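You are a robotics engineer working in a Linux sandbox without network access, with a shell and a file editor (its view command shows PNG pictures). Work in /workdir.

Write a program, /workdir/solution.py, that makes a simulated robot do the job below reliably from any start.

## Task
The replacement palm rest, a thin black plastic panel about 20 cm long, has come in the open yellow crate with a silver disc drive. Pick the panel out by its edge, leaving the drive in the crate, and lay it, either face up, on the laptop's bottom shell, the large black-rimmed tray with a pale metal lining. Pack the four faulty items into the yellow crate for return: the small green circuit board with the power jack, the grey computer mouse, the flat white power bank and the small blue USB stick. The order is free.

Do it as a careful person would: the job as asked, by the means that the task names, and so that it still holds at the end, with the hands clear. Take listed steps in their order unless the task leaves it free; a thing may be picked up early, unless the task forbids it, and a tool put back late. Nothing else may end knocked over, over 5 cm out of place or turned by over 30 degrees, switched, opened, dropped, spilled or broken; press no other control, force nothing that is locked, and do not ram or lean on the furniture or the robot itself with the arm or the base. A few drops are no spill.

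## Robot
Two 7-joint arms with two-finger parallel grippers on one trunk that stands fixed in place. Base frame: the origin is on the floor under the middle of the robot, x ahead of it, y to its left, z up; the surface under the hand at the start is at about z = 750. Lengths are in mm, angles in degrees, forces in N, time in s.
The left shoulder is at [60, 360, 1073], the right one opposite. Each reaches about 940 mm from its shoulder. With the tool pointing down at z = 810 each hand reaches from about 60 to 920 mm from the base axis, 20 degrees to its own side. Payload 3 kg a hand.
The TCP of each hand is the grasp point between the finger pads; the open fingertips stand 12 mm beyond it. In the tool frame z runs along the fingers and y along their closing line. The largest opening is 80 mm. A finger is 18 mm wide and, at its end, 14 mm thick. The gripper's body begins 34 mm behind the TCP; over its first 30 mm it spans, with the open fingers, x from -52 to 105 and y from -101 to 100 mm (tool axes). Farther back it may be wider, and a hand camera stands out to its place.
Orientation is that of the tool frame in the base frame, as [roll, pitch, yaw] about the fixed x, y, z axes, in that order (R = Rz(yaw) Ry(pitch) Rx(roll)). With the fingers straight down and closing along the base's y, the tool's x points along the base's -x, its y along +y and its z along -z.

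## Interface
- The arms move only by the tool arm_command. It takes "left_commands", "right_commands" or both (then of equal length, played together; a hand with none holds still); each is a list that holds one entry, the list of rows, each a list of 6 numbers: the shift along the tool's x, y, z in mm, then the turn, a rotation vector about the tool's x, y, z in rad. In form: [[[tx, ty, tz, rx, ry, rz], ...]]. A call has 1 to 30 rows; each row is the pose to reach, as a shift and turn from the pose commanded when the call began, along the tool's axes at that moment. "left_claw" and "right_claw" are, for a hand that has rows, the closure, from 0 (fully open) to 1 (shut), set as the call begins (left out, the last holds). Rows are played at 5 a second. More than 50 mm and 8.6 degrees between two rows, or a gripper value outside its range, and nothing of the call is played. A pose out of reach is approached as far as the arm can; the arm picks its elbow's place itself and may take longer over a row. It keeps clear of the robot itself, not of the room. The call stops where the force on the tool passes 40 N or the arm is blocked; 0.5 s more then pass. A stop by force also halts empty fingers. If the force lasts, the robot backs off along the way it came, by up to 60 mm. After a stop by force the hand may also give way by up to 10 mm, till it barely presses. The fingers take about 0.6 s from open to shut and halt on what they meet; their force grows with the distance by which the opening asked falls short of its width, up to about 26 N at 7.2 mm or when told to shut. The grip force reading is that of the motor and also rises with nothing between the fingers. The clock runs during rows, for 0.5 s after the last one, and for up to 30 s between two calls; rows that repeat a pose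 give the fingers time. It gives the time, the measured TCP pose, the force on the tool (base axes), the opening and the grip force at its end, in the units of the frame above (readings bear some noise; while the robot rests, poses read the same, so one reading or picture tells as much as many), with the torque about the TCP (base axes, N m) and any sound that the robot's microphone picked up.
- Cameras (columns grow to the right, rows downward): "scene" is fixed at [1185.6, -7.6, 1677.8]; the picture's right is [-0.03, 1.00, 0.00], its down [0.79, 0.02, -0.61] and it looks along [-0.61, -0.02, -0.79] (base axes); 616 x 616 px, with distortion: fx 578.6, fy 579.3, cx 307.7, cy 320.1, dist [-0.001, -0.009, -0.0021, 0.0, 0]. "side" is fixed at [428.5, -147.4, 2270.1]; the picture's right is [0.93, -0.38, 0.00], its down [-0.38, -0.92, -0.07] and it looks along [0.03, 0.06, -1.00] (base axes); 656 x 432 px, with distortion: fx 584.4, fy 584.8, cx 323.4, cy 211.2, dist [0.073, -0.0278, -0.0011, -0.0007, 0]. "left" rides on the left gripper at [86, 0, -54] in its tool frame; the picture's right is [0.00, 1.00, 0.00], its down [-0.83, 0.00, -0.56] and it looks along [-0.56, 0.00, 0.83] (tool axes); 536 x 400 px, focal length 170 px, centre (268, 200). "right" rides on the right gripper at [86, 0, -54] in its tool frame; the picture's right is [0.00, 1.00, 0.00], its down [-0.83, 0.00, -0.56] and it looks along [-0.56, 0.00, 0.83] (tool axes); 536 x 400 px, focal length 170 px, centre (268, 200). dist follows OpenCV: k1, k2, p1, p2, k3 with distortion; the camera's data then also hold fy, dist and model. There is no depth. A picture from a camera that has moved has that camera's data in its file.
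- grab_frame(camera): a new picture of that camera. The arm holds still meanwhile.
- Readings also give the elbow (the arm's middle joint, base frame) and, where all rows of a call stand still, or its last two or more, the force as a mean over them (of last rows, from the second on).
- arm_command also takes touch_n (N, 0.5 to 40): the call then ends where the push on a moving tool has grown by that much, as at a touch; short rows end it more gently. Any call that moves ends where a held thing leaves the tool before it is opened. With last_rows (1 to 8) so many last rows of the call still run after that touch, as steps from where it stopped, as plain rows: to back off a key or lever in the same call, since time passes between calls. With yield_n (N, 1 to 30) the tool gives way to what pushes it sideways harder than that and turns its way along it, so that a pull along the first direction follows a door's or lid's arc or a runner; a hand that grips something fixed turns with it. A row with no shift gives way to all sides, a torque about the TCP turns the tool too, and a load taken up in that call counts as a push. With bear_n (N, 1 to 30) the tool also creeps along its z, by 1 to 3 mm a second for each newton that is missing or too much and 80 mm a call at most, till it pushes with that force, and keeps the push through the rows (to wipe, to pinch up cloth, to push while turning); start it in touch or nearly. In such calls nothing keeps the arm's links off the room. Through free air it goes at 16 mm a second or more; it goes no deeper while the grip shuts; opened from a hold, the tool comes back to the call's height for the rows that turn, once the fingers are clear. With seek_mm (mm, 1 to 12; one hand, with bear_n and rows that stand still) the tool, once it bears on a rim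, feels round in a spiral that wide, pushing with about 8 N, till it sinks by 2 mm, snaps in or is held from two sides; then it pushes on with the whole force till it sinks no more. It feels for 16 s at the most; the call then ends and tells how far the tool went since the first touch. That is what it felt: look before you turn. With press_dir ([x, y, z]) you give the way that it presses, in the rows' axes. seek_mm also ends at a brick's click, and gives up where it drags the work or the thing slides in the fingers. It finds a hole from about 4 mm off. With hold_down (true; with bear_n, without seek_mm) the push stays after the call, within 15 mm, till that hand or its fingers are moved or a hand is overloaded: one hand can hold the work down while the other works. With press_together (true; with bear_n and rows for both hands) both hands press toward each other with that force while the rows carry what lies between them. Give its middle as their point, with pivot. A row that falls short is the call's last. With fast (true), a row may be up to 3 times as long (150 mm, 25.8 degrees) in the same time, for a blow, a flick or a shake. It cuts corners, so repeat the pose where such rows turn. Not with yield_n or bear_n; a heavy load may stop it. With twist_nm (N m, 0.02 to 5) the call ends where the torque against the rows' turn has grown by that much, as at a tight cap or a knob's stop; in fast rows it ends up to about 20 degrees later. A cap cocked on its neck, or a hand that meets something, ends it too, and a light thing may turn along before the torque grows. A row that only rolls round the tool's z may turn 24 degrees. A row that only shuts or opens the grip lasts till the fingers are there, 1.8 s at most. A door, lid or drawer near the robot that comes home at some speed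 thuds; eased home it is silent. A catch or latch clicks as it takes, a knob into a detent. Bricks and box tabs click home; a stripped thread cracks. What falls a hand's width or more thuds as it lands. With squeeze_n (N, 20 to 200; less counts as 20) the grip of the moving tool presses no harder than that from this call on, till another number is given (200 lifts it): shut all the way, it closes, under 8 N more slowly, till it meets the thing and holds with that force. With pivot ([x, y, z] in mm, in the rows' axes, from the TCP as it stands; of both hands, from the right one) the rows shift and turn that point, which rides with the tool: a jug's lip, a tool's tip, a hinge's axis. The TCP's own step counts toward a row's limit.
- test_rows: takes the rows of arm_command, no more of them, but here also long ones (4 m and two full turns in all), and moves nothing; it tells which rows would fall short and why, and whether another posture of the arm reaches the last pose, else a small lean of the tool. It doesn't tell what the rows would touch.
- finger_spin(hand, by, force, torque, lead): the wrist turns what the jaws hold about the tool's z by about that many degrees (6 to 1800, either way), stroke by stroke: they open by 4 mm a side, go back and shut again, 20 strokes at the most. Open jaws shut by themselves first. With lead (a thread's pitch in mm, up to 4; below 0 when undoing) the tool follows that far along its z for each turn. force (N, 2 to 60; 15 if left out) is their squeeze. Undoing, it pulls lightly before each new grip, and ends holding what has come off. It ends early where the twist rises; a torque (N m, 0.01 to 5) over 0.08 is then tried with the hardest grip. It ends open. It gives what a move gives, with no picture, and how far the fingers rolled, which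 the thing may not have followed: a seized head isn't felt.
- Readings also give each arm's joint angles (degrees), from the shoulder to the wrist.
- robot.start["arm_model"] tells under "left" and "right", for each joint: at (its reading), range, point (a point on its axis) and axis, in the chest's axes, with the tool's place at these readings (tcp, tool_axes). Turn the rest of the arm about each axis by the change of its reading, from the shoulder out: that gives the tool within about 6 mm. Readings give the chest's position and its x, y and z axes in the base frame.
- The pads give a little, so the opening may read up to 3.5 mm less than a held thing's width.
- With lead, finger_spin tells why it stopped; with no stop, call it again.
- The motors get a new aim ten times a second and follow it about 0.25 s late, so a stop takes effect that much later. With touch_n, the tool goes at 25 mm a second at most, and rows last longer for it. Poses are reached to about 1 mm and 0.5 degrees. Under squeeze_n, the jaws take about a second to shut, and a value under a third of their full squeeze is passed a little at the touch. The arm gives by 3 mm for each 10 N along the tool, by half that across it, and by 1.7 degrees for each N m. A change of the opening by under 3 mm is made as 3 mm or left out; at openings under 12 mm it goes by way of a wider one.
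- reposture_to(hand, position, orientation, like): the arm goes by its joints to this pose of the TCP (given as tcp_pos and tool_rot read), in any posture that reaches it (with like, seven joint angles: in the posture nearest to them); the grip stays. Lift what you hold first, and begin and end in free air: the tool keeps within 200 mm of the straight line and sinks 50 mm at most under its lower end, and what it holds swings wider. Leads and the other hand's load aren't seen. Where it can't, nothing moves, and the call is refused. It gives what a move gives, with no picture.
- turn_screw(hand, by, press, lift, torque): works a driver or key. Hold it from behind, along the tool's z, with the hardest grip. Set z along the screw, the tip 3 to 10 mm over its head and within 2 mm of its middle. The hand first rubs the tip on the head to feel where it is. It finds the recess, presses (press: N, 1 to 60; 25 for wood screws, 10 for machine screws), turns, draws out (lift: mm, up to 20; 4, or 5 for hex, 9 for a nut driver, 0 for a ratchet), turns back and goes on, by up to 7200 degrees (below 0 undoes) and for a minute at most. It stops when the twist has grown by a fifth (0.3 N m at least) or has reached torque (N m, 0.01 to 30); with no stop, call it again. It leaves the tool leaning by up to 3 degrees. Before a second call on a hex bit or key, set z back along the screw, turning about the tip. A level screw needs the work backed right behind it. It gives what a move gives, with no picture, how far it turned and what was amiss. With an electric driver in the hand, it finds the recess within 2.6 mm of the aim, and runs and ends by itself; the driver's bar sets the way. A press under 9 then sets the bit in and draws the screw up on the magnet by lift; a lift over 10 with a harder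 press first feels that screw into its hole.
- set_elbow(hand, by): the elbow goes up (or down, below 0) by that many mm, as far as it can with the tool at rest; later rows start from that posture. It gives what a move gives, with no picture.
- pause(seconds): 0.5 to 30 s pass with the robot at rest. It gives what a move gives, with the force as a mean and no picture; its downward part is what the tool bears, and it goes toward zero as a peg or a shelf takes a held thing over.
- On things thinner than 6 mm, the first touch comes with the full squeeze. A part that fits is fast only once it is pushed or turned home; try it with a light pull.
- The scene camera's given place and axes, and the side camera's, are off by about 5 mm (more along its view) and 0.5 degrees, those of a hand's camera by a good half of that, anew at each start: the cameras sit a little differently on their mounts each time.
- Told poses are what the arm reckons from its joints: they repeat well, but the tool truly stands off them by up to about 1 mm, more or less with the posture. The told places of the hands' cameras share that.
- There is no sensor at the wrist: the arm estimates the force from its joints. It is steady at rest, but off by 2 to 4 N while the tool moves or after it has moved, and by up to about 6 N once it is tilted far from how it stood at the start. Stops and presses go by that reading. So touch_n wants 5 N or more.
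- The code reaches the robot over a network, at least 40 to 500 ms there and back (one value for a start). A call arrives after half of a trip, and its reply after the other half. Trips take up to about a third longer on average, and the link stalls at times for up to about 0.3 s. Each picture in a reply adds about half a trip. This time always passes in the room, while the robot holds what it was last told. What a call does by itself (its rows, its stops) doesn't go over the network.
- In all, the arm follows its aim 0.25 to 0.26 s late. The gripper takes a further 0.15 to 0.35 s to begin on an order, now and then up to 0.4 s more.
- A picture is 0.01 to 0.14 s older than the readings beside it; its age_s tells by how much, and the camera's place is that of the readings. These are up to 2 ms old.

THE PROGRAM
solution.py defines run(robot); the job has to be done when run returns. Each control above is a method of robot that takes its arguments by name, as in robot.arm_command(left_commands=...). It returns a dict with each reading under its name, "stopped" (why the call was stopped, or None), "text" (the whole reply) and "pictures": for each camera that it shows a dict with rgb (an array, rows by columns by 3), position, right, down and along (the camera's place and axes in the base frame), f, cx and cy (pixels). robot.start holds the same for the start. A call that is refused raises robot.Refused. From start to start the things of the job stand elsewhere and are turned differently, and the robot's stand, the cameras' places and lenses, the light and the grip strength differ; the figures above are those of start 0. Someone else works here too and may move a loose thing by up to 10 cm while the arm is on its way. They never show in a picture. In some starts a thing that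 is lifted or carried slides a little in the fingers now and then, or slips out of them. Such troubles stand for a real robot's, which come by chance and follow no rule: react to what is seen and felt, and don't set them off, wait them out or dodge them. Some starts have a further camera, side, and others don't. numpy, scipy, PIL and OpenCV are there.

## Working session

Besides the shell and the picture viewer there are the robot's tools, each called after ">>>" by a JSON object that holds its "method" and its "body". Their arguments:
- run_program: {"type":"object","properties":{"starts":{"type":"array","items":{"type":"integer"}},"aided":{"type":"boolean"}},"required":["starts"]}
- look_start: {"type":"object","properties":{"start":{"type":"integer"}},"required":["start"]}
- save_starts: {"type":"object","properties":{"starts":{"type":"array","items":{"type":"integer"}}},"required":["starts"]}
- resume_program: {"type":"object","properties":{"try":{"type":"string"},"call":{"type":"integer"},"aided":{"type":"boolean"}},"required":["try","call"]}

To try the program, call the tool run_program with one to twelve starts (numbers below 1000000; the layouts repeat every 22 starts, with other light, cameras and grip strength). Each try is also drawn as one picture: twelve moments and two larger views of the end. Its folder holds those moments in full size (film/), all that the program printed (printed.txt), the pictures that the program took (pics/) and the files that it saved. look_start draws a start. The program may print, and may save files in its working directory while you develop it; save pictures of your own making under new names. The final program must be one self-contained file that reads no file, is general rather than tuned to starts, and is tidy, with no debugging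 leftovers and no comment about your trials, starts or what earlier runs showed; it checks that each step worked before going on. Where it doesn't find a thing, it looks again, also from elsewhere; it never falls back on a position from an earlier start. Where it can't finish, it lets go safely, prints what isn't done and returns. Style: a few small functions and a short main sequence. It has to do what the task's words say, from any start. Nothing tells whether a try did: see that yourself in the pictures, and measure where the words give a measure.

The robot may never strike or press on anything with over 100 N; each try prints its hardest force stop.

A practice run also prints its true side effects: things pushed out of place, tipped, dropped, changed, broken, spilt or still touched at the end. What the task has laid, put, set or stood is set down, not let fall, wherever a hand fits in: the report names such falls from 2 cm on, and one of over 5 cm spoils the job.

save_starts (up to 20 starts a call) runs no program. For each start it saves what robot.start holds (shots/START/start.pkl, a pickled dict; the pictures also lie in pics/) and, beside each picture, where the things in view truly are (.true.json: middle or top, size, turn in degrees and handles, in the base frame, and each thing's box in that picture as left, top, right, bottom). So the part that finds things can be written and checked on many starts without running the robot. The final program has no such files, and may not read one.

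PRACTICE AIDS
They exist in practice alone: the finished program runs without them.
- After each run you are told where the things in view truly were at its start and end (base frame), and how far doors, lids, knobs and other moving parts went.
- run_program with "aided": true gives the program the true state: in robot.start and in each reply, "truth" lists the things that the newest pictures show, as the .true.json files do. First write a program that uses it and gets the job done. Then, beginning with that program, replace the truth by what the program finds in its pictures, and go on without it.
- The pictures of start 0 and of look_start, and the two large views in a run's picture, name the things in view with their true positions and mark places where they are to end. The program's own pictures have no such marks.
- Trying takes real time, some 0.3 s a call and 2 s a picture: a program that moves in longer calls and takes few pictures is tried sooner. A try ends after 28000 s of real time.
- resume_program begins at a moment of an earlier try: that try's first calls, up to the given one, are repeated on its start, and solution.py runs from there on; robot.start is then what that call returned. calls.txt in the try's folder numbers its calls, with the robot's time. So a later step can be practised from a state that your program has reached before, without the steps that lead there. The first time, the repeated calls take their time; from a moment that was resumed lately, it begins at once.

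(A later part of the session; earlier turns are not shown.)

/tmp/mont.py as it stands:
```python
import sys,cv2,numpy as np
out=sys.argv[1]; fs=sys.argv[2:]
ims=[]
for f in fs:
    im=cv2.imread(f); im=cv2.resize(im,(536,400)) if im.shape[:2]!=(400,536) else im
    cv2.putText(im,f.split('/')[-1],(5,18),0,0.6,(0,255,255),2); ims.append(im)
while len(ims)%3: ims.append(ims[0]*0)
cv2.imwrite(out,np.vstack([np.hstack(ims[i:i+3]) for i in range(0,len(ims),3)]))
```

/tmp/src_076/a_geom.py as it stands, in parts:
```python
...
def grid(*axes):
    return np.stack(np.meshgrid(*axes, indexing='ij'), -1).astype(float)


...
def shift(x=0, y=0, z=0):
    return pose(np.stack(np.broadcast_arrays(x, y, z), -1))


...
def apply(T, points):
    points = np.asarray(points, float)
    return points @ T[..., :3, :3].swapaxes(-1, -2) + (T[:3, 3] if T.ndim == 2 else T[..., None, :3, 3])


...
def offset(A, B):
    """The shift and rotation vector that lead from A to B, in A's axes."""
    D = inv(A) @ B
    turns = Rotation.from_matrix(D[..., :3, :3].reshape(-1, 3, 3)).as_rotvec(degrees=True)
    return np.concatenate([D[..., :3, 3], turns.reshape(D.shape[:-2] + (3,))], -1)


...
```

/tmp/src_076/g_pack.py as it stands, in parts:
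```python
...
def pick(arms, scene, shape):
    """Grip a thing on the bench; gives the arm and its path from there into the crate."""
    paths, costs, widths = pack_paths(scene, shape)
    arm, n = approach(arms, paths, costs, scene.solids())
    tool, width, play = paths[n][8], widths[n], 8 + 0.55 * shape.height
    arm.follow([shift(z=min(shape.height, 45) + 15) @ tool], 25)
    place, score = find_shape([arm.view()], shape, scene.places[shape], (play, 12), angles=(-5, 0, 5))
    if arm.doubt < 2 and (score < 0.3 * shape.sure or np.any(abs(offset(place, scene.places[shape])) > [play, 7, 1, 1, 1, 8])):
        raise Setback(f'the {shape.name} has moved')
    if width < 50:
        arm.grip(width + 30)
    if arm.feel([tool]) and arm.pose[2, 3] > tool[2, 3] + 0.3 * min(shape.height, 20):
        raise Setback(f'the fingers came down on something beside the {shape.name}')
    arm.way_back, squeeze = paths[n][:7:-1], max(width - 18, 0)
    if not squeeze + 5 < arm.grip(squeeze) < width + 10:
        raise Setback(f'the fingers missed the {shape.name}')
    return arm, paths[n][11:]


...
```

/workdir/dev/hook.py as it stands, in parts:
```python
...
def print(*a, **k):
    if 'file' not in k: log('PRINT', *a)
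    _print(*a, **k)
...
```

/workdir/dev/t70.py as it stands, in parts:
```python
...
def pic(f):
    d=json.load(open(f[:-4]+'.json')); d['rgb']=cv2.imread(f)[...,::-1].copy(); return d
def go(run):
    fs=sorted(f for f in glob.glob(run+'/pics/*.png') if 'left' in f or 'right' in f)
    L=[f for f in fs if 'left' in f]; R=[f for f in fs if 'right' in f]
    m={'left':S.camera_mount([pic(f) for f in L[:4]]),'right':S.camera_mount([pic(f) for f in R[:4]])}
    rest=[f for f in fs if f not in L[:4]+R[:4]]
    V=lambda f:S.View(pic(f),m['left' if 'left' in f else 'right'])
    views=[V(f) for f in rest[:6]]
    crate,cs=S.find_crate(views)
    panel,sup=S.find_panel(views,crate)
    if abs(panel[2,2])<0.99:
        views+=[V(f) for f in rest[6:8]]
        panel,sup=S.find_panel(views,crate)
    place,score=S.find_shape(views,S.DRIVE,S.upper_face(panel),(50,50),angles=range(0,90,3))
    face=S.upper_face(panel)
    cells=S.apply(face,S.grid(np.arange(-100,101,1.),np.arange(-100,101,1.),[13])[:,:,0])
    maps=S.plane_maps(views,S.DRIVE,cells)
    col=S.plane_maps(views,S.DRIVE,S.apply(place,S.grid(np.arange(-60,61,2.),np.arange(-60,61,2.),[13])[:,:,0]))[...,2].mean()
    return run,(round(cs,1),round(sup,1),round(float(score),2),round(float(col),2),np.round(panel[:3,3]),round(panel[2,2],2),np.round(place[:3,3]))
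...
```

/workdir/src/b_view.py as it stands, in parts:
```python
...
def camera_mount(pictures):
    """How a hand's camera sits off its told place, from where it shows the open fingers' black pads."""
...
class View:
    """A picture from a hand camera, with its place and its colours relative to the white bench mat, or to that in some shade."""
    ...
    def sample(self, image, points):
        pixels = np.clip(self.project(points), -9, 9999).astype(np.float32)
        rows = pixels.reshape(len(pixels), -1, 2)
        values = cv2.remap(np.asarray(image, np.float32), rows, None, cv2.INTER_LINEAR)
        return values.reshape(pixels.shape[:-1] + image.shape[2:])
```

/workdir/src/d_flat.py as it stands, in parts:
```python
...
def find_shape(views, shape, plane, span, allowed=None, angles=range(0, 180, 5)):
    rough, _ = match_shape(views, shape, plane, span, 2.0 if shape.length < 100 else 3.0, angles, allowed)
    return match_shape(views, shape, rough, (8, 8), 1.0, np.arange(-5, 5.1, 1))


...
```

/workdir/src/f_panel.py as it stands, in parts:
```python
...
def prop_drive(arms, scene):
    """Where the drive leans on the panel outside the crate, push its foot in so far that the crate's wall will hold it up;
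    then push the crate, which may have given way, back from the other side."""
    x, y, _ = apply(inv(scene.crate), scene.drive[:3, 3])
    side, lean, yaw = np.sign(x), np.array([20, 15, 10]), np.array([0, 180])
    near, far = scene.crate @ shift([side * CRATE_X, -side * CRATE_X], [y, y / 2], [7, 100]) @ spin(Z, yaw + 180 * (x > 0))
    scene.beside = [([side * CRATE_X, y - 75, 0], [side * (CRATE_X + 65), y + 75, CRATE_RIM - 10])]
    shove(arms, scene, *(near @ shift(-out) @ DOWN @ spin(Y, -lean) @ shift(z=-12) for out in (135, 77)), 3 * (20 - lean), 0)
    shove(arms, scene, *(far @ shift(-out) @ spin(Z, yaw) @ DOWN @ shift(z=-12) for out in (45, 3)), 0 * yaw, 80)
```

>>> {"method": "run_program", "body": {"starts": [258,257,261,214], "aided": true}}

```text
start 258: the program ran to its end; ended at 213 s after 95 calls; force stops 0; side effects: palm rest is still touched; picture: runs/082_start258/film.png
truly, at the start (base frame, mm): palm rest middle [395.0, -44.0, 832.0], turned -167.0 degrees; laptop bottom shell middle [781.0, -17.0, 775.0], turned 90.0 degrees; power bank middle [360.0, 326.0, 758.0], turned 168.0 degrees; parts bin middle [490.0, 7.0, 812.0], turned 13.0 degrees; power jack board middle [339.0, 133.0, 757.0], turned 98.0 degrees; computer mouse middle [543.0, -450.0, 769.0], turned -105.0 degrees; usb stick middle [464.0, 383.0, 754.0], turned 28.0 degrees; tweezers leg middle [602.0, 253.0, 754.0], turned to -0.0 degrees (shut 0.0, open 6.0); steel parts dish middle [680.0, 300.0, 759.0], turned 86.0 degrees; tweezers middle [608.0, 256.0, 754.0], turned 90.0 degrees; small plastic cup middle [650.0, 480.0, 772.0], turned 90.0 degrees; disc drive middle [359.0, -56.0, 804.0], turned -167.0 degrees; disc drive tray middle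 [359.0, -67.0, 800.0], slid to 0.0 (shut 0.0, open 95.0); foam swab middle [668.0, 534.0, 753.0], turned 1.0 degrees; modem card middle [828.0, 265.0, 754.0], turned 78.0 degrees; laptop speaker middle [833.0, 224.0, 756.0], turned 105.0 degrees
truly, at the end (base frame, mm): palm rest middle [448.0, -34.0, 1027.0], turned -168.0 degrees; laptop bottom shell middle [781.0, -17.0, 775.0], turned 90.0 degrees; power bank middle [360.0, 326.0, 758.0], turned 168.0 degrees; parts bin middle [485.0, 7.0, 812.0], turned 13.0 degrees; power jack board middle [339.0, 133.0, 757.0], turned 98.0 degrees; computer mouse middle [543.0, -450.0, 769.0], turned -105.0 degrees; usb stick middle [464.0, 383.0, 754.0], turned 28.0 degrees; disc drive middle [386.0, -52.0, 810.0], turned -167.0 degrees; disc drive tray middle [388.0, -62.0, 805.0], slid to 0.0 (shut 0.0, open 95.0)
truly, parts that move: tweezers leg turns from 0 (shut) to 6 (open) degrees: -0 at the start, -0 to -0 on the way, -0 at the end; disc drive tray slides from 0 (shut) to 95 (open) mm: 0 at the start, 0 to 0 on the way, 0 at the end; bit case lid turns from 0 (shut) to 180 (open) degrees: 180 at the start, 180 to 180 on the way, 180 at the end; bench socket switch turns from -14 (shut) to 14 (open) degrees: -14 at the start, -14 to -14 on the way, -14 at the end
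seen [-46.6 -31.1  47.8   0.3 -64.3  -0.5] [-22.5 -27.3  77.2   0.3 -64.3  -0.5]
[-138.  -30.   44.] P ([-29.0, -28.0, 82.0], -167.0, 63) D ([-67.0, -32.0, 54.0], -167.0, 52) 0 C [0.0, 0.0] 13.0
[-139.  -31.   19.] P ([-29.0, -28.0, 82.0], -167.0, 63) D ([-67.0, -32.0, 54.0], -167.0, 52) 0 C [0.0, 0.0] 13.0
[-91. -31.  20.] P ([-23.0, -29.0, 82.0], -167.0, 63) D ([-44.0, -33.0, 60.0], -167.0, 63) 23 C [5.0, -0.0] 13.0
[-87. -31.  18.] P ([-18.0, -29.0, 82.0], -167.0, 63) D ([-39.0, -34.0, 60.0], -167.0, 63) 29 C [11.0, -1.0] 13.0
[-82. -31.  19.] P ([-17.0, -29.0, 82.0], -167.0, 63) D ([-37.0, -34.0, 60.0], -167.0, 63) 30 C [12.0, 0.0] 13.0
[194. -16. 136.] P ([-17.0, -29.0, 82.0], -167.0, 63) D ([-37.0, -34.0, 60.0], -167.0, 63) 30 C [12.0, 0.0] 13.0
[194. -16. 112.] P ([-17.0, -29.0, 82.0], -167.0, 63) D ([-37.0, -34.0, 60.0], -167.0, 63) 30 C [12.0, 0.0] 13.0
[152. -16. 112.] P ([-28.0, -30.0, 86.0], -167.0, 70) D ([-46.0, -34.0, 62.0], -167.0, 70) 23 C [-7.0, 1.0] 13.0
take
[ 11. -28. 217.] P ([-28.0, -30.0, 86.0], -167.0, 70) D ([-46.0, -34.0, 62.0], -167.0, 70) 23 C [-7.0, 1.0] 13.0
[ -1. -28. 158.] P ([-28.0, -30.0, 86.0], -167.0, 70) D ([-46.0, -34.0, 62.0], -167.0, 70) 23 C [-7.0, 1.0] 13.0
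[ -1. -28. 158.] P ([-27.0, -30.0, 86.0], -167.0, 71) D ([-46.0, -34.0, 62.0], -167.0, 70) 23 C [-7.0, 1.0] 13.0
end P ([25.0, -31.0, 277.0], -168.0, 73) D ([-40.0, -34.0, 60.0], -167.0, 63) 28 C [-5.0, 1.0] 13.0
end P ([25.0, -31.0, 277.0], -168.0, 73) D ([-40.0, -34.0, 60.0], -167.0, 63) 28 C [-5.0, 1.0] 13.0

start 257: the program ran to its end; ended at 225 s after 95 calls; force stops 0; side effects: palm rest is still touched; picture: runs/082_start257/film.png
truly, at the start (base frame, mm): palm rest middle [332.0, -98.0, 832.0], turned 179.0 degrees; laptop bottom shell middle [731.0, -67.0, 775.0], turned 90.0 degrees; power bank middle [334.0, 444.0, 757.0], turned -39.0 degrees; parts bin middle [435.0, -191.0, 812.0], turned 179.0 degrees; power jack board middle [356.0, 270.0, 757.0], turned 132.0 degrees; computer mouse middle [442.0, -394.0, 769.0], turned -55.0 degrees; usb stick middle [478.0, 86.0, 754.0], turned -5.0 degrees; disc drive middle [309.0, -109.0, 809.0], turned 179.0 degrees; disc drive tray middle [307.0, -119.0, 804.0], slid to 0.0 (shut 0.0, open 95.0); tweezers leg middle [552.0, 203.0, 754.0], turned to -0.0 degrees (shut 0.0, open 6.0); tweezers middle [558.0, 206.0, 754.0], turned 90.0 degrees; steel parts dish middle [630.0, 250.0, 759.0], turned 86.0 degrees; small plastic cup middle [600.0, 430.0, 772.0], turned 90.0 degrees; foam swab middle [618.0, 484.0, 753.0], turned 1.0 degrees; soldering iron cord middle [732.0, -327.0, 777.0]; laptop display middle [746.0, -81.0, 758.0], turned 90.0 degrees
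truly, at the end (base frame, mm): palm rest middle [389.0, -100.0, 1028.0], turned -179.0 degrees; laptop bottom shell middle [731.0, -67.0, 775.0], turned 90.0 degrees; power bank middle [334.0, 444.0, 757.0], turned -39.0 degrees; parts bin middle [431.0, -191.0, 812.0], turned 179.0 degrees; power jack board middle [356.0, 270.0, 757.0], turned 132.0 degrees; computer mouse middle [442.0, -394.0, 769.0], turned -55.0 degrees; usb stick middle [478.0, 86.0, 754.0], turned -5.0 degrees; disc drive middle [324.0, -110.0, 810.0], turned 179.0 degrees; disc drive tray middle [323.0, -120.0, 805.0], slid to 0.0 (shut 0.0, open 95.0)
truly, parts that move: disc drive tray slides from 0 (shut) to 95 (open) mm: 0 at the start, 0 to 0 on the way, 0 at the end; tweezers leg turns from 0 (shut) to 6 (open) degrees: -0 at the start, -0 to -0 on the way, -0 at the end; multimeter dial turns from 0 (shut) to 120 (open) degrees: 0 at the start, 0 to 0 on the way, 0 at the end; bit case lid turns from 0 (shut) to 180 (open) degrees: 180 at the start, 180 to 180 on the way, 180 at the end; bench socket switch turns from -14 (shut) to 14 (open) degrees: -14 at the start, -14 to -14 on the way, -14 at the end
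seen [-49.3  79.7  66.9  -0.5 -57.8  -0.3] [-29.9  89.9  80.5  -2.1 -57.8   1.6]
[-139.   79.   43.] P ([-30.0, 91.0, 82.0], 179.0, 63) D ([-52.0, 80.0, 59.0], 179.0, 62) 0 C [0.0, 0.0] 179.0
[-139.   80.   18.] P ([-30.0, 91.0, 82.0], 179.0, 63) D ([-52.0, 80.0, 59.0], 179.0, 62) 0 C [0.0, 0.0] 179.0
[-81.  80.  18.] P ([-23.0, 91.0, 85.0], 179.0, 68) D ([-41.0, 79.0, 62.0], 179.0, 68) 11 C [0.0, 0.0] 179.0
[195.  38. 138.] P ([-23.0, 91.0, 85.0], 179.0, 68) D ([-41.0, 79.0, 62.0], 179.0, 68) 11 C [0.0, 0.0] 179.0
[196.  41. 111.] P ([-23.0, 91.0, 85.0], 179.0, 68) D ([-41.0, 79.0, 62.0], 179.0, 68) 11 C [0.0, 0.0] 179.0
[154.  39. 112.] P ([-27.0, 91.0, 86.0], 179.0, 71) D ([-44.0, 80.0, 63.0], 179.0, 71) 9 C [-6.0, -0.0] 179.0
take
[ 13.  92. 218.] P ([-27.0, 91.0, 86.0], 179.0, 71) D ([-44.0, 80.0, 63.0], 179.0, 71) 9 C [-6.0, -0.0] 179.0
[  1.  91. 157.] P ([-27.0, 91.0, 86.0], 179.0, 71) D ([-44.0, 80.0, 63.0], 179.0, 71) 9 C [-6.0, -0.0] 179.0
[  1.  91. 158.] P ([-26.0, 91.0, 86.0], 179.0, 71) D ([-44.0, 80.0, 62.0], 179.0, 70) 9 C [-5.0, -0.0] 179.0
end P ([27.0, 90.0, 278.0], -179.0, 72) D ([-37.0, 79.0, 60.0], 179.0, 64) 15 C [-4.0, -0.0] 179.0
end P ([27.0, 90.0, 278.0], -179.0, 72) D ([-37.0, 79.0, 60.0], 179.0, 64) 15 C [-4.0, -0.0] 179.0

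start 261: the program ran to its end; ended at 215 s after 94 calls; force stops 0; side effects: palm rest is still touched; picture: runs/082_start261/film.png
truly, at the start (base frame, mm): palm rest middle [499.0, -14.0, 834.0], turned 171.0 degrees; laptop bottom shell middle [881.0, 33.0, 775.0], turned 90.0 degrees; power bank middle [552.0, 419.0, 758.0], turned 74.0 degrees; parts bin middle [597.0, -26.0, 812.0], turned -9.0 degrees; power jack board middle [471.0, 266.0, 757.0], turned -43.0 degrees; computer mouse middle [580.0, -432.0, 769.0], turned 68.0 degrees; usb stick middle [608.0, 219.0, 754.0], turned -31.0 degrees; disc drive middle [477.0, -29.0, 811.0], turned 171.0 degrees; disc drive tray middle [475.0, -39.0, 806.0], slid to 0.0 (shut 0.0, open 95.0); soldering iron plug middle [765.0, -420.0, 807.0], turned 90.0 degrees; soldering iron cord middle [882.0, -227.0, 777.0]
truly, at the end (base frame, mm): palm rest middle [547.0, -23.0, 1027.0], turned 171.0 degrees; laptop bottom shell middle [881.0, 33.0, 775.0], turned 90.0 degrees; power bank middle [552.0, 419.0, 758.0], turned 74.0 degrees; parts bin middle [593.0, -25.0, 812.0], turned -9.0 degrees; power jack board middle [471.0, 266.0, 757.0], turned -43.0 degrees; computer mouse middle [580.0, -432.0, 769.0], turned 68.0 degrees; usb stick middle [608.0, 219.0, 754.0], turned -31.0 degrees; disc drive middle [483.0, -30.0, 811.0], turned 171.0 degrees; disc drive tray middle [480.0, -40.0, 806.0], slid to 0.0 (shut 0.0, open 95.0)
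truly, parts that move: disc drive tray slides from 0 (shut) to 95 (open) mm: 0 at the start, 0 to 0 on the way, 0 at the end; tweezers leg turns from 0 (shut) to 6 (open) degrees: -0 at the start, -0 to -0 on the way, -0 at the end
seen [-35.5 -21.9  56.8  -0.4 -68.4   0.1] [-16.   -2.9  81.4  -0.4 -68.4   0.1]
[-137.  -22.   43.] P ([-24.0, -3.0, 84.0], 171.0, 67) D ([-43.0, -22.0, 61.0], 171.0, 67) 0 C [0.0, -0.0] -9.0
[-137.  -22.   19.] P ([-24.0, -3.0, 84.0], 171.0, 67) D ([-43.0, -22.0, 61.0], 171.0, 67) 0 C [0.0, -0.0] -9.0
[-80. -22.  19.] P ([-22.0, -3.0, 85.0], 171.0, 68) D ([-40.0, -21.0, 62.0], 171.0, 68) 3 C [2.0, 0.0] -9.0
[196. -12. 137.] P ([-22.0, -3.0, 85.0], 171.0, 68) D ([-40.0, -21.0, 62.0], 171.0, 68) 3 C [2.0, 0.0] -9.0
[196. -12. 111.] P ([-22.0, -3.0, 85.0], 171.0, 68) D ([-40.0, -21.0, 62.0], 171.0, 68) 3 C [2.0, 0.0] -9.0
[154. -12. 113.] P ([-26.0, -4.0, 86.0], 171.0, 71) D ([-43.0, -22.0, 63.0], 171.0, 71) 2 C [-5.0, 0.0] -9.0
take
[ 14.  56. 218.] P ([-26.0, -4.0, 86.0], 171.0, 71) D ([-43.0, -22.0, 63.0], 171.0, 71) 2 C [-5.0, 0.0] -9.0
[  2.  57. 159.] P ([-26.0, -4.0, 86.0], 171.0, 71) D ([-43.0, -22.0, 63.0], 171.0, 71) 2 C [-5.0, 0.0] -9.0
[  2.  57. 159.] P ([-26.0, -4.0, 86.0], 171.0, 71) D ([-43.0, -22.0, 63.0], 171.0, 71) 2 C [-5.0, 0.0] -9.0
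end P ([25.0, -5.0, 276.0], 171.0, 72) D ([-37.0, -22.0, 61.0], 171.0, 65) 6 C [-4.0, 0.0] -9.0
end P ([25.0, -5.0, 277.0], 171.0, 72) D ([-37.0, -22.0, 61.0], 171.0, 65) 6 C [-4.0, 0.0] -9.0

start 214: the program ran to its end; ended at 221 s after 93 calls; force stops 0; side effects: palm rest is still touched; picture: runs/082_start214/film.png
truly, at the start (base frame, mm): palm rest middle [395.0, -44.0, 832.0], turned -167.0 degrees; laptop bottom shell middle [781.0, -17.0, 775.0], turned 90.0 degrees; power bank middle [360.0, 326.0, 758.0], turned 168.0 degrees; parts bin middle [490.0, 7.0, 812.0], turned 13.0 degrees; power jack board middle [339.0, 133.0, 757.0], turned 98.0 degrees; computer mouse middle [543.0, -450.0, 769.0], turned -105.0 degrees; usb stick middle [464.0, 383.0, 754.0], turned 28.0 degrees; tweezers leg middle [602.0, 253.0, 754.0], turned to -0.0 degrees (shut 0.0, open 6.0); tweezers middle [608.0, 256.0, 754.0], turned 90.0 degrees; disc drive middle [359.0, -56.0, 804.0], turned -167.0 degrees; disc drive tray middle [359.0, -67.0, 800.0], slid to 0.0 (shut 0.0, open 95.0); soldering iron cord middle [782.0, -277.0, 777.0]; steel parts dish middle [680.0, 300.0, 759.0], turned 86.0 degrees; soldering iron plug middle [665.0, -470.0, 807.0], turned 90.0 degrees; small plastic cup middle [650.0, 480.0, 772.0], turned 90.0 degrees
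truly, at the end (base frame, mm): palm rest middle [449.0, -32.0, 1027.0], turned -167.0 degrees; laptop bottom shell middle [781.0, -17.0, 775.0], turned 90.0 degrees; power bank middle [360.0, 326.0, 758.0], turned 168.0 degrees; parts bin middle [486.0, 6.0, 812.0], turned 13.0 degrees; power jack board middle [339.0, 133.0, 757.0], turned 98.0 degrees; computer mouse middle [543.0, -450.0, 769.0], turned -105.0 degrees; usb stick middle [464.0, 383.0, 754.0], turned 28.0 degrees; disc drive middle [388.0, -49.0, 811.0], turned -167.0 degrees; disc drive tray middle [390.0, -60.0, 806.0], slid to 0.0 (shut 0.0, open 95.0)
truly, parts that move: tweezers leg turns from 0 (shut) to 6 (open) degrees: -0 at the start, -0 to -0 on the way, -0 at the end; disc drive tray slides from 0 (shut) to 95 (open) mm: 0 at the start, 0 to 0 on the way, 0 at the end; bit case lid turns from 0 (shut) to 180 (open) degrees: 180 at the start, 180 to 180 on the way, 180 at the end; bench socket switch turns from -14 (shut) to 14 (open) degrees: -14 at the start, -14 to -14 on the way, -14 at the end
seen [-46.6 -33.   45.9  -0.5 -64.2   0.1] [-21.9 -29.   76.2  -0.5 -64.2   0.1]
[-137.  -31.   44.] P ([-29.0, -28.0, 82.0], -167.0, 63) D ([-67.0, -32.0, 54.0], -167.0, 52) 0 C [0.0, 0.0] 13.0
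[-138.  -33.   18.] P ([-29.0, -28.0, 82.0], -167.0, 63) D ([-67.0, -32.0, 54.0], -167.0, 52) 0 C [0.0, 0.0] 13.0
[-80. -34.  20.] P ([-22.0, -29.0, 85.0], -167.0, 68) D ([-41.0, -32.0, 62.0], -167.0, 68) 27 C [1.0, -0.0] 13.0
[196. -17. 137.] P ([-22.0, -29.0, 85.0], -167.0, 68) D ([-40.0, -32.0, 62.0], -167.0, 68) 28 C [1.0, -0.0] 13.0
[195. -17. 112.] P ([-22.0, -29.0, 85.0], -167.0, 68) D ([-40.0, -32.0, 62.0], -167.0, 68) 28 C [1.0, -0.0] 13.0
[154. -18. 113.] P ([-26.0, -29.0, 86.0], -167.0, 71) D ([-44.0, -32.0, 63.0], -167.0, 71) 24 C [-6.0, -1.0] 13.0
take
[ 13. -29. 217.] P ([-26.0, -29.0, 86.0], -167.0, 71) D ([-44.0, -32.0, 63.0], -167.0, 71) 24 C [-6.0, -1.0] 13.0
[  0. -29. 158.] P ([-26.0, -29.0, 86.0], -167.0, 71) D ([-44.0, -32.0, 63.0], -167.0, 71) 24 C [-6.0, -1.0] 13.0
[  0. -29. 158.] P ([-26.0, -29.0, 86.0], -167.0, 71) D ([-44.0, -32.0, 63.0], -167.0, 71) 24 C [-6.0, -1.0] 13.0
end P ([26.0, -29.0, 277.0], -167.0, 73) D ([-37.0, -32.0, 61.0], -167.0, 65) 31 C [-4.0, -0.0] 13.0
end P ([26.0, -29.0, 277.0], -167.0, 73) D ([-37.0, -32.0, 61.0], -167.0, 65) 31 C [-4.0, -0.0] 13.0
```

```bash
cd /workdir; sed -i 's/for out in (45, 3))/for out in (45, 1))/' src/f_panel.py; ./mk src/*.py; R=runs/077_start265/pics; python3 /tmp/mont.py v/m265.png $R/146_left.png $R/150_left.png $R/163_left.png $R/166_left.png $R/178_left.png $R/182_left.png $R/194_left.png $R/197_left.png $R/213_left.png; cat runs/069_start265/printed.txt
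```

```text
Setback: the right arm was stopped: stopped in row 6 (right hand): the held thing left the tool; the commanded pose is now the measured one
The drive is not seen lying in the crate; it is left where it is.
Setback: the power bank has moved
Setback: the power bank has moved
Setback: the power bank has moved
Setback: the power bank has moved
Setback: the right arm was stopped: stopped in row 14 (right hand): the held thing left the tool; the commanded pose is now the measured one
```

View /workdir/v/m265.png

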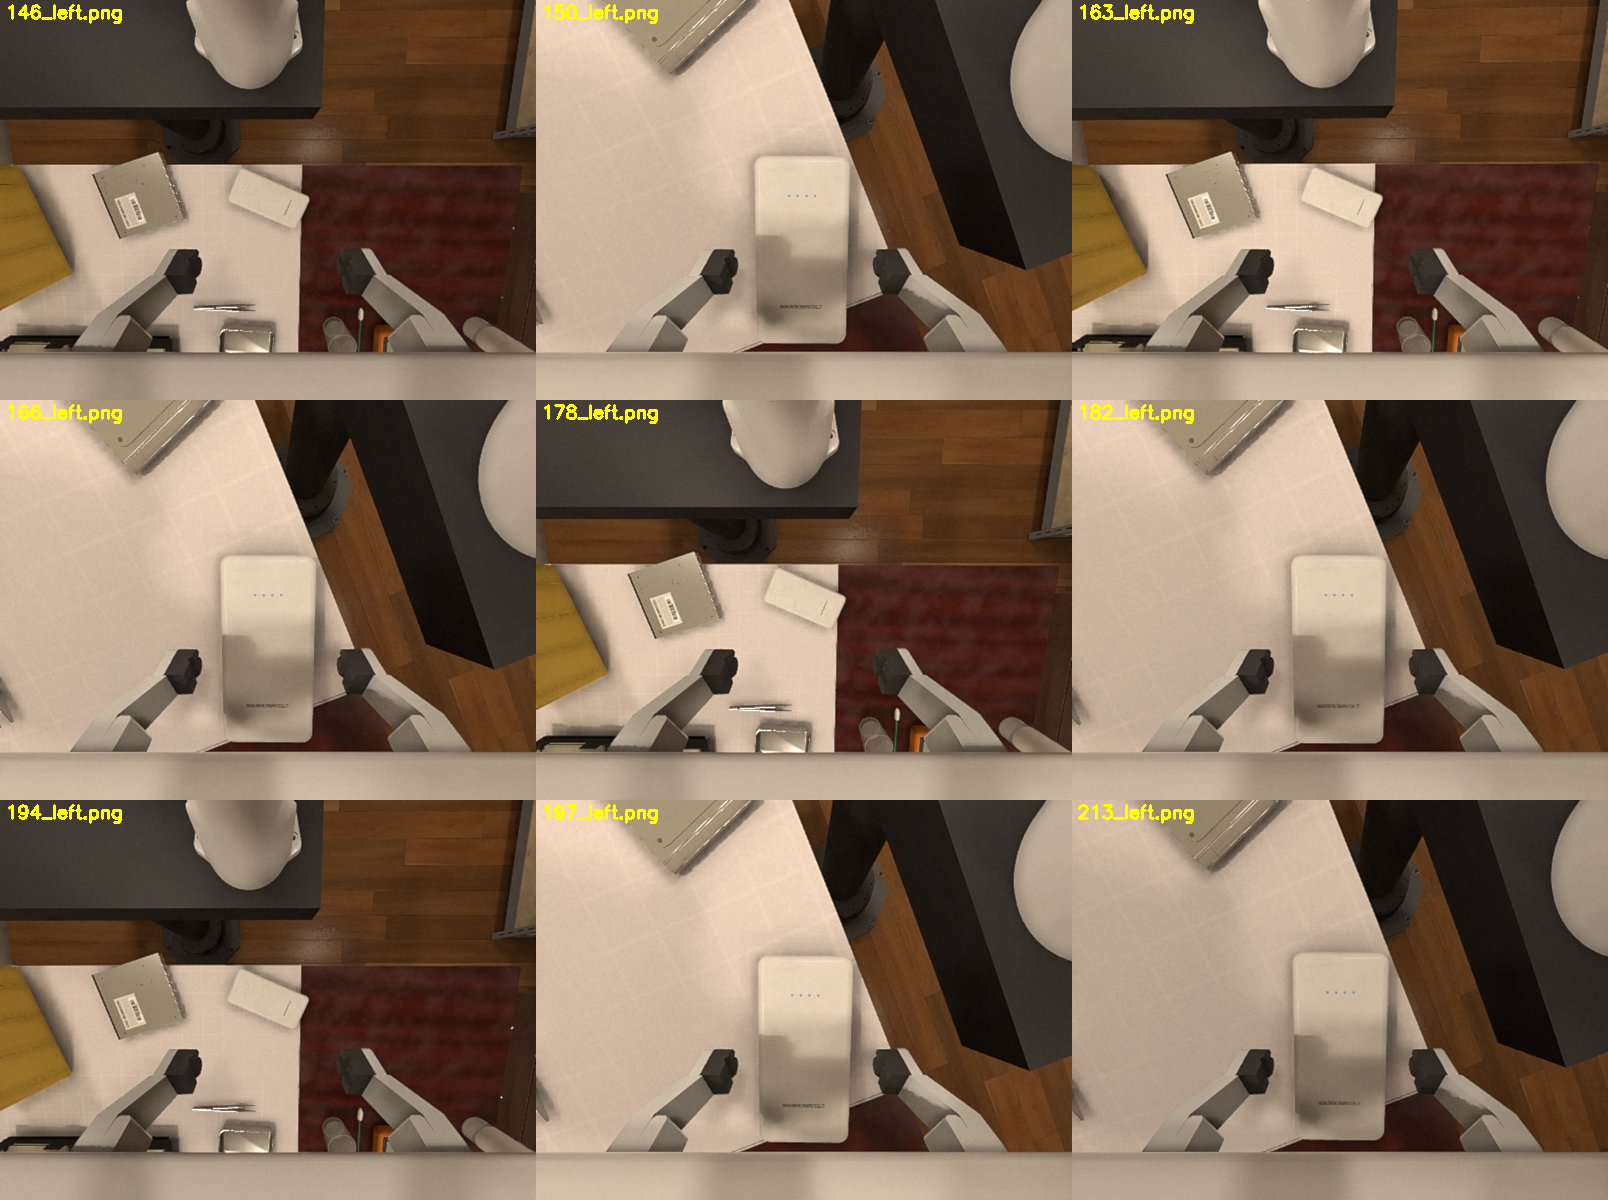

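```bash
cd /workdir; cat > dev/t77.py <<'E'
from t70 import *
from dataclasses import replace
np.set_printoptions(precision=2,suppress=True)
run='runs/077_start265'
fs=sorted(f for f in glob.glob(run+'/pics/*.png') if 'left' in f)
m=S.camera_mount([pic(f) for f in fs[:4]])
V=lambda n:S.View(pic(f'{run}/pics/{n}_left.png'),m)
for a,b in ((146,150),(163,166),(178,182),(194,197)):
    v=V(a); place,score=S.find_shape([v],S.BANK,S.shift(332,395,750),(30,30))
    w=V(b); p2,s2=S.find_shape([w],S.BANK,place,(16.8,12),angles=(-5,0,5))
    p3,s3=S.find_shape([w],replace(S.BANK,colour=lambda v:v.light*0+1),place,(16.8,12),angles=(-5,0,5))
    pts=S.apply(place,S.grid(np.arange(-60,61,5.),np.arange(-25,26,5.),[16])[:,:,0])
    print(place[:2,3],round(float(score),2),'close',round(float(s2),2),S.offset(p2,place),'edge only',round(float(s3),2),S.offset(p3,place),*[np.percentile(u.sample(c,pts),[15,50,85]).round(2) for u in (v,w) for c in (u.sat,u.light)])
E
OMP_NUM_THREADS=1 python3 dev/t77.py; grep -l "has moved" runs/*_start2*/printed.txt | while read f; do echo $f $(grep -c "has moved" $f) $(grep "has moved" $f | sort -u | tr '\n' ' '); done
```

```text
[330.67 394.52] 0.88 close 0.55 [20.03  1.65  0.    0.    0.   -1.  ] edge only 0.57 [-1.02  0.98  0.    0.    0.    1.  ] [0.02 0.02 0.02] [1.01 1.02 1.04] [0.02 0.03 0.06] [0.62 0.79 1.03]
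[330.33 395.48] 0.9 close 0.56 [20.03  1.65  0.    0.    0.   -1.  ] edge only 0.58 [-0.02  1.    0.    0.    0.    1.  ] [0.02 0.02 0.02] [1.01 1.03 1.04] [0.02 0.03 0.06] [0.62 0.77 1.03]
[330.33 395.48] 0.89 close 0.54 [19.05  2.67  0.    0.    0.   -1.  ] edge only 0.57 [-0.03  2.    0.    0.    0.    1.  ] [0.02 0.02 0.02] [1.01 1.02 1.03] [0.02 0.04 0.06] [0.62 0.78 1.03]
[330.67 394.52] 0.89 close 0.56 [20.03  1.65  0.    0.    0.   -1.  ] edge only 0.58 [-1.02  0.98  0.    0.    0.    1.  ] [0.02 0.02 0.02] [1.01 1.02 1.03] [0.02 0.03 0.06] [0.62 0.8  1.03]
runs/037_start204/printed.txt 1 Setback: the power bank has moved
runs/037_start208/printed.txt 1 Setback: the power bank has moved
runs/040_start212/printed.txt 1 Setback: the circuit board has moved
runs/040_start213/printed.txt 1 Setback: the USB stick has moved
runs/040_start216/printed.txt 1 Setback: the mouse has moved
runs/040_start217/printed.txt 1 Setback: the USB stick has moved
runs/040_start219/printed.txt 1 Setback: the circuit board has moved
runs/040_start220/printed.txt 1 Setback: the USB stick has moved
runs/045_start223/printed.txt 1 Setback: the power bank has moved
runs/045_start226/printed.txt 4 Setback: the circuit board has moved Setback: the mouse has moved
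runs/046_start234/printed.txt 1 Setback: the USB stick has moved
runs/046_start235/printed.txt 1 Setback: the mouse has moved
runs/046_start240/printed.txt 1 Setback: the circuit board has moved
runs/046_start242/printed.txt 1 Setback: the circuit board has moved
runs/046_start243/printed.txt 1 Setback: the USB stick has moved
runs/051_start247/printed.txt 1 Setback: the USB stick has moved
runs/051_start249/printed.txt 1 Setback: the circuit board has moved
runs/051_start251/printed.txt 1 Setback: the circuit board has moved
runs/051_start253/printed.txt 1 Setback: the power bank has moved
runs/051_start254/printed.txt 1 Setback: the circuit board has moved
runs/051_start255/printed.txt 1 Setback: the circuit board has moved
runs/069_start257/printed.txt 1 Setback: the circuit board has moved
runs/069_start263/printed.txt 1 Setback: the power bank has moved
runs/069_start264/printed.txt 1 Setback: the USB stick has moved
runs/069_start265/printed.txt 4 Setback: the power bank has moved
runs/076_start271/printed.txt 1 Setback: the USB stick has moved
runs/076_start272/printed.txt 1 Setback: the mouse has moved
runs/076_start275/printed.txt 1 Setback: the USB stick has moved
runs/076_start278/printed.txt 1 Setback: the power bank has moved
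runs/077_start258/printed.txt 1 Setback: the power bank has moved
runs/077_start265/printed.txt 4 Setback: the power bank has moved
```

```bash
cd /workdir; sed -i 's/> \[play, 7, 1, 1, 1, 8\]))/> [max(play, shape.length \/ 6), 7, 1, 1, 1, 8]))/' src/g_pack.py; grep -n "shape.length / 6" src/g_pack.py; ./mk src/*.py; grep -n "open(\|truth\|pickle\|_print\|log(" solution.py; wc -l solution.py; cp solution.py /tmp/final_083.py; rm -rf /tmp/src_083; cp -r src /tmp/src_083
```

```text
99:    if arm.doubt < 2 and (score < 0.3 * shape.sure or np.any(abs(offset(place, scene.places[shape])) > [max(play, shape.length / 6), 7, 1, 1, 1, 8])):
1384 solution.py
```

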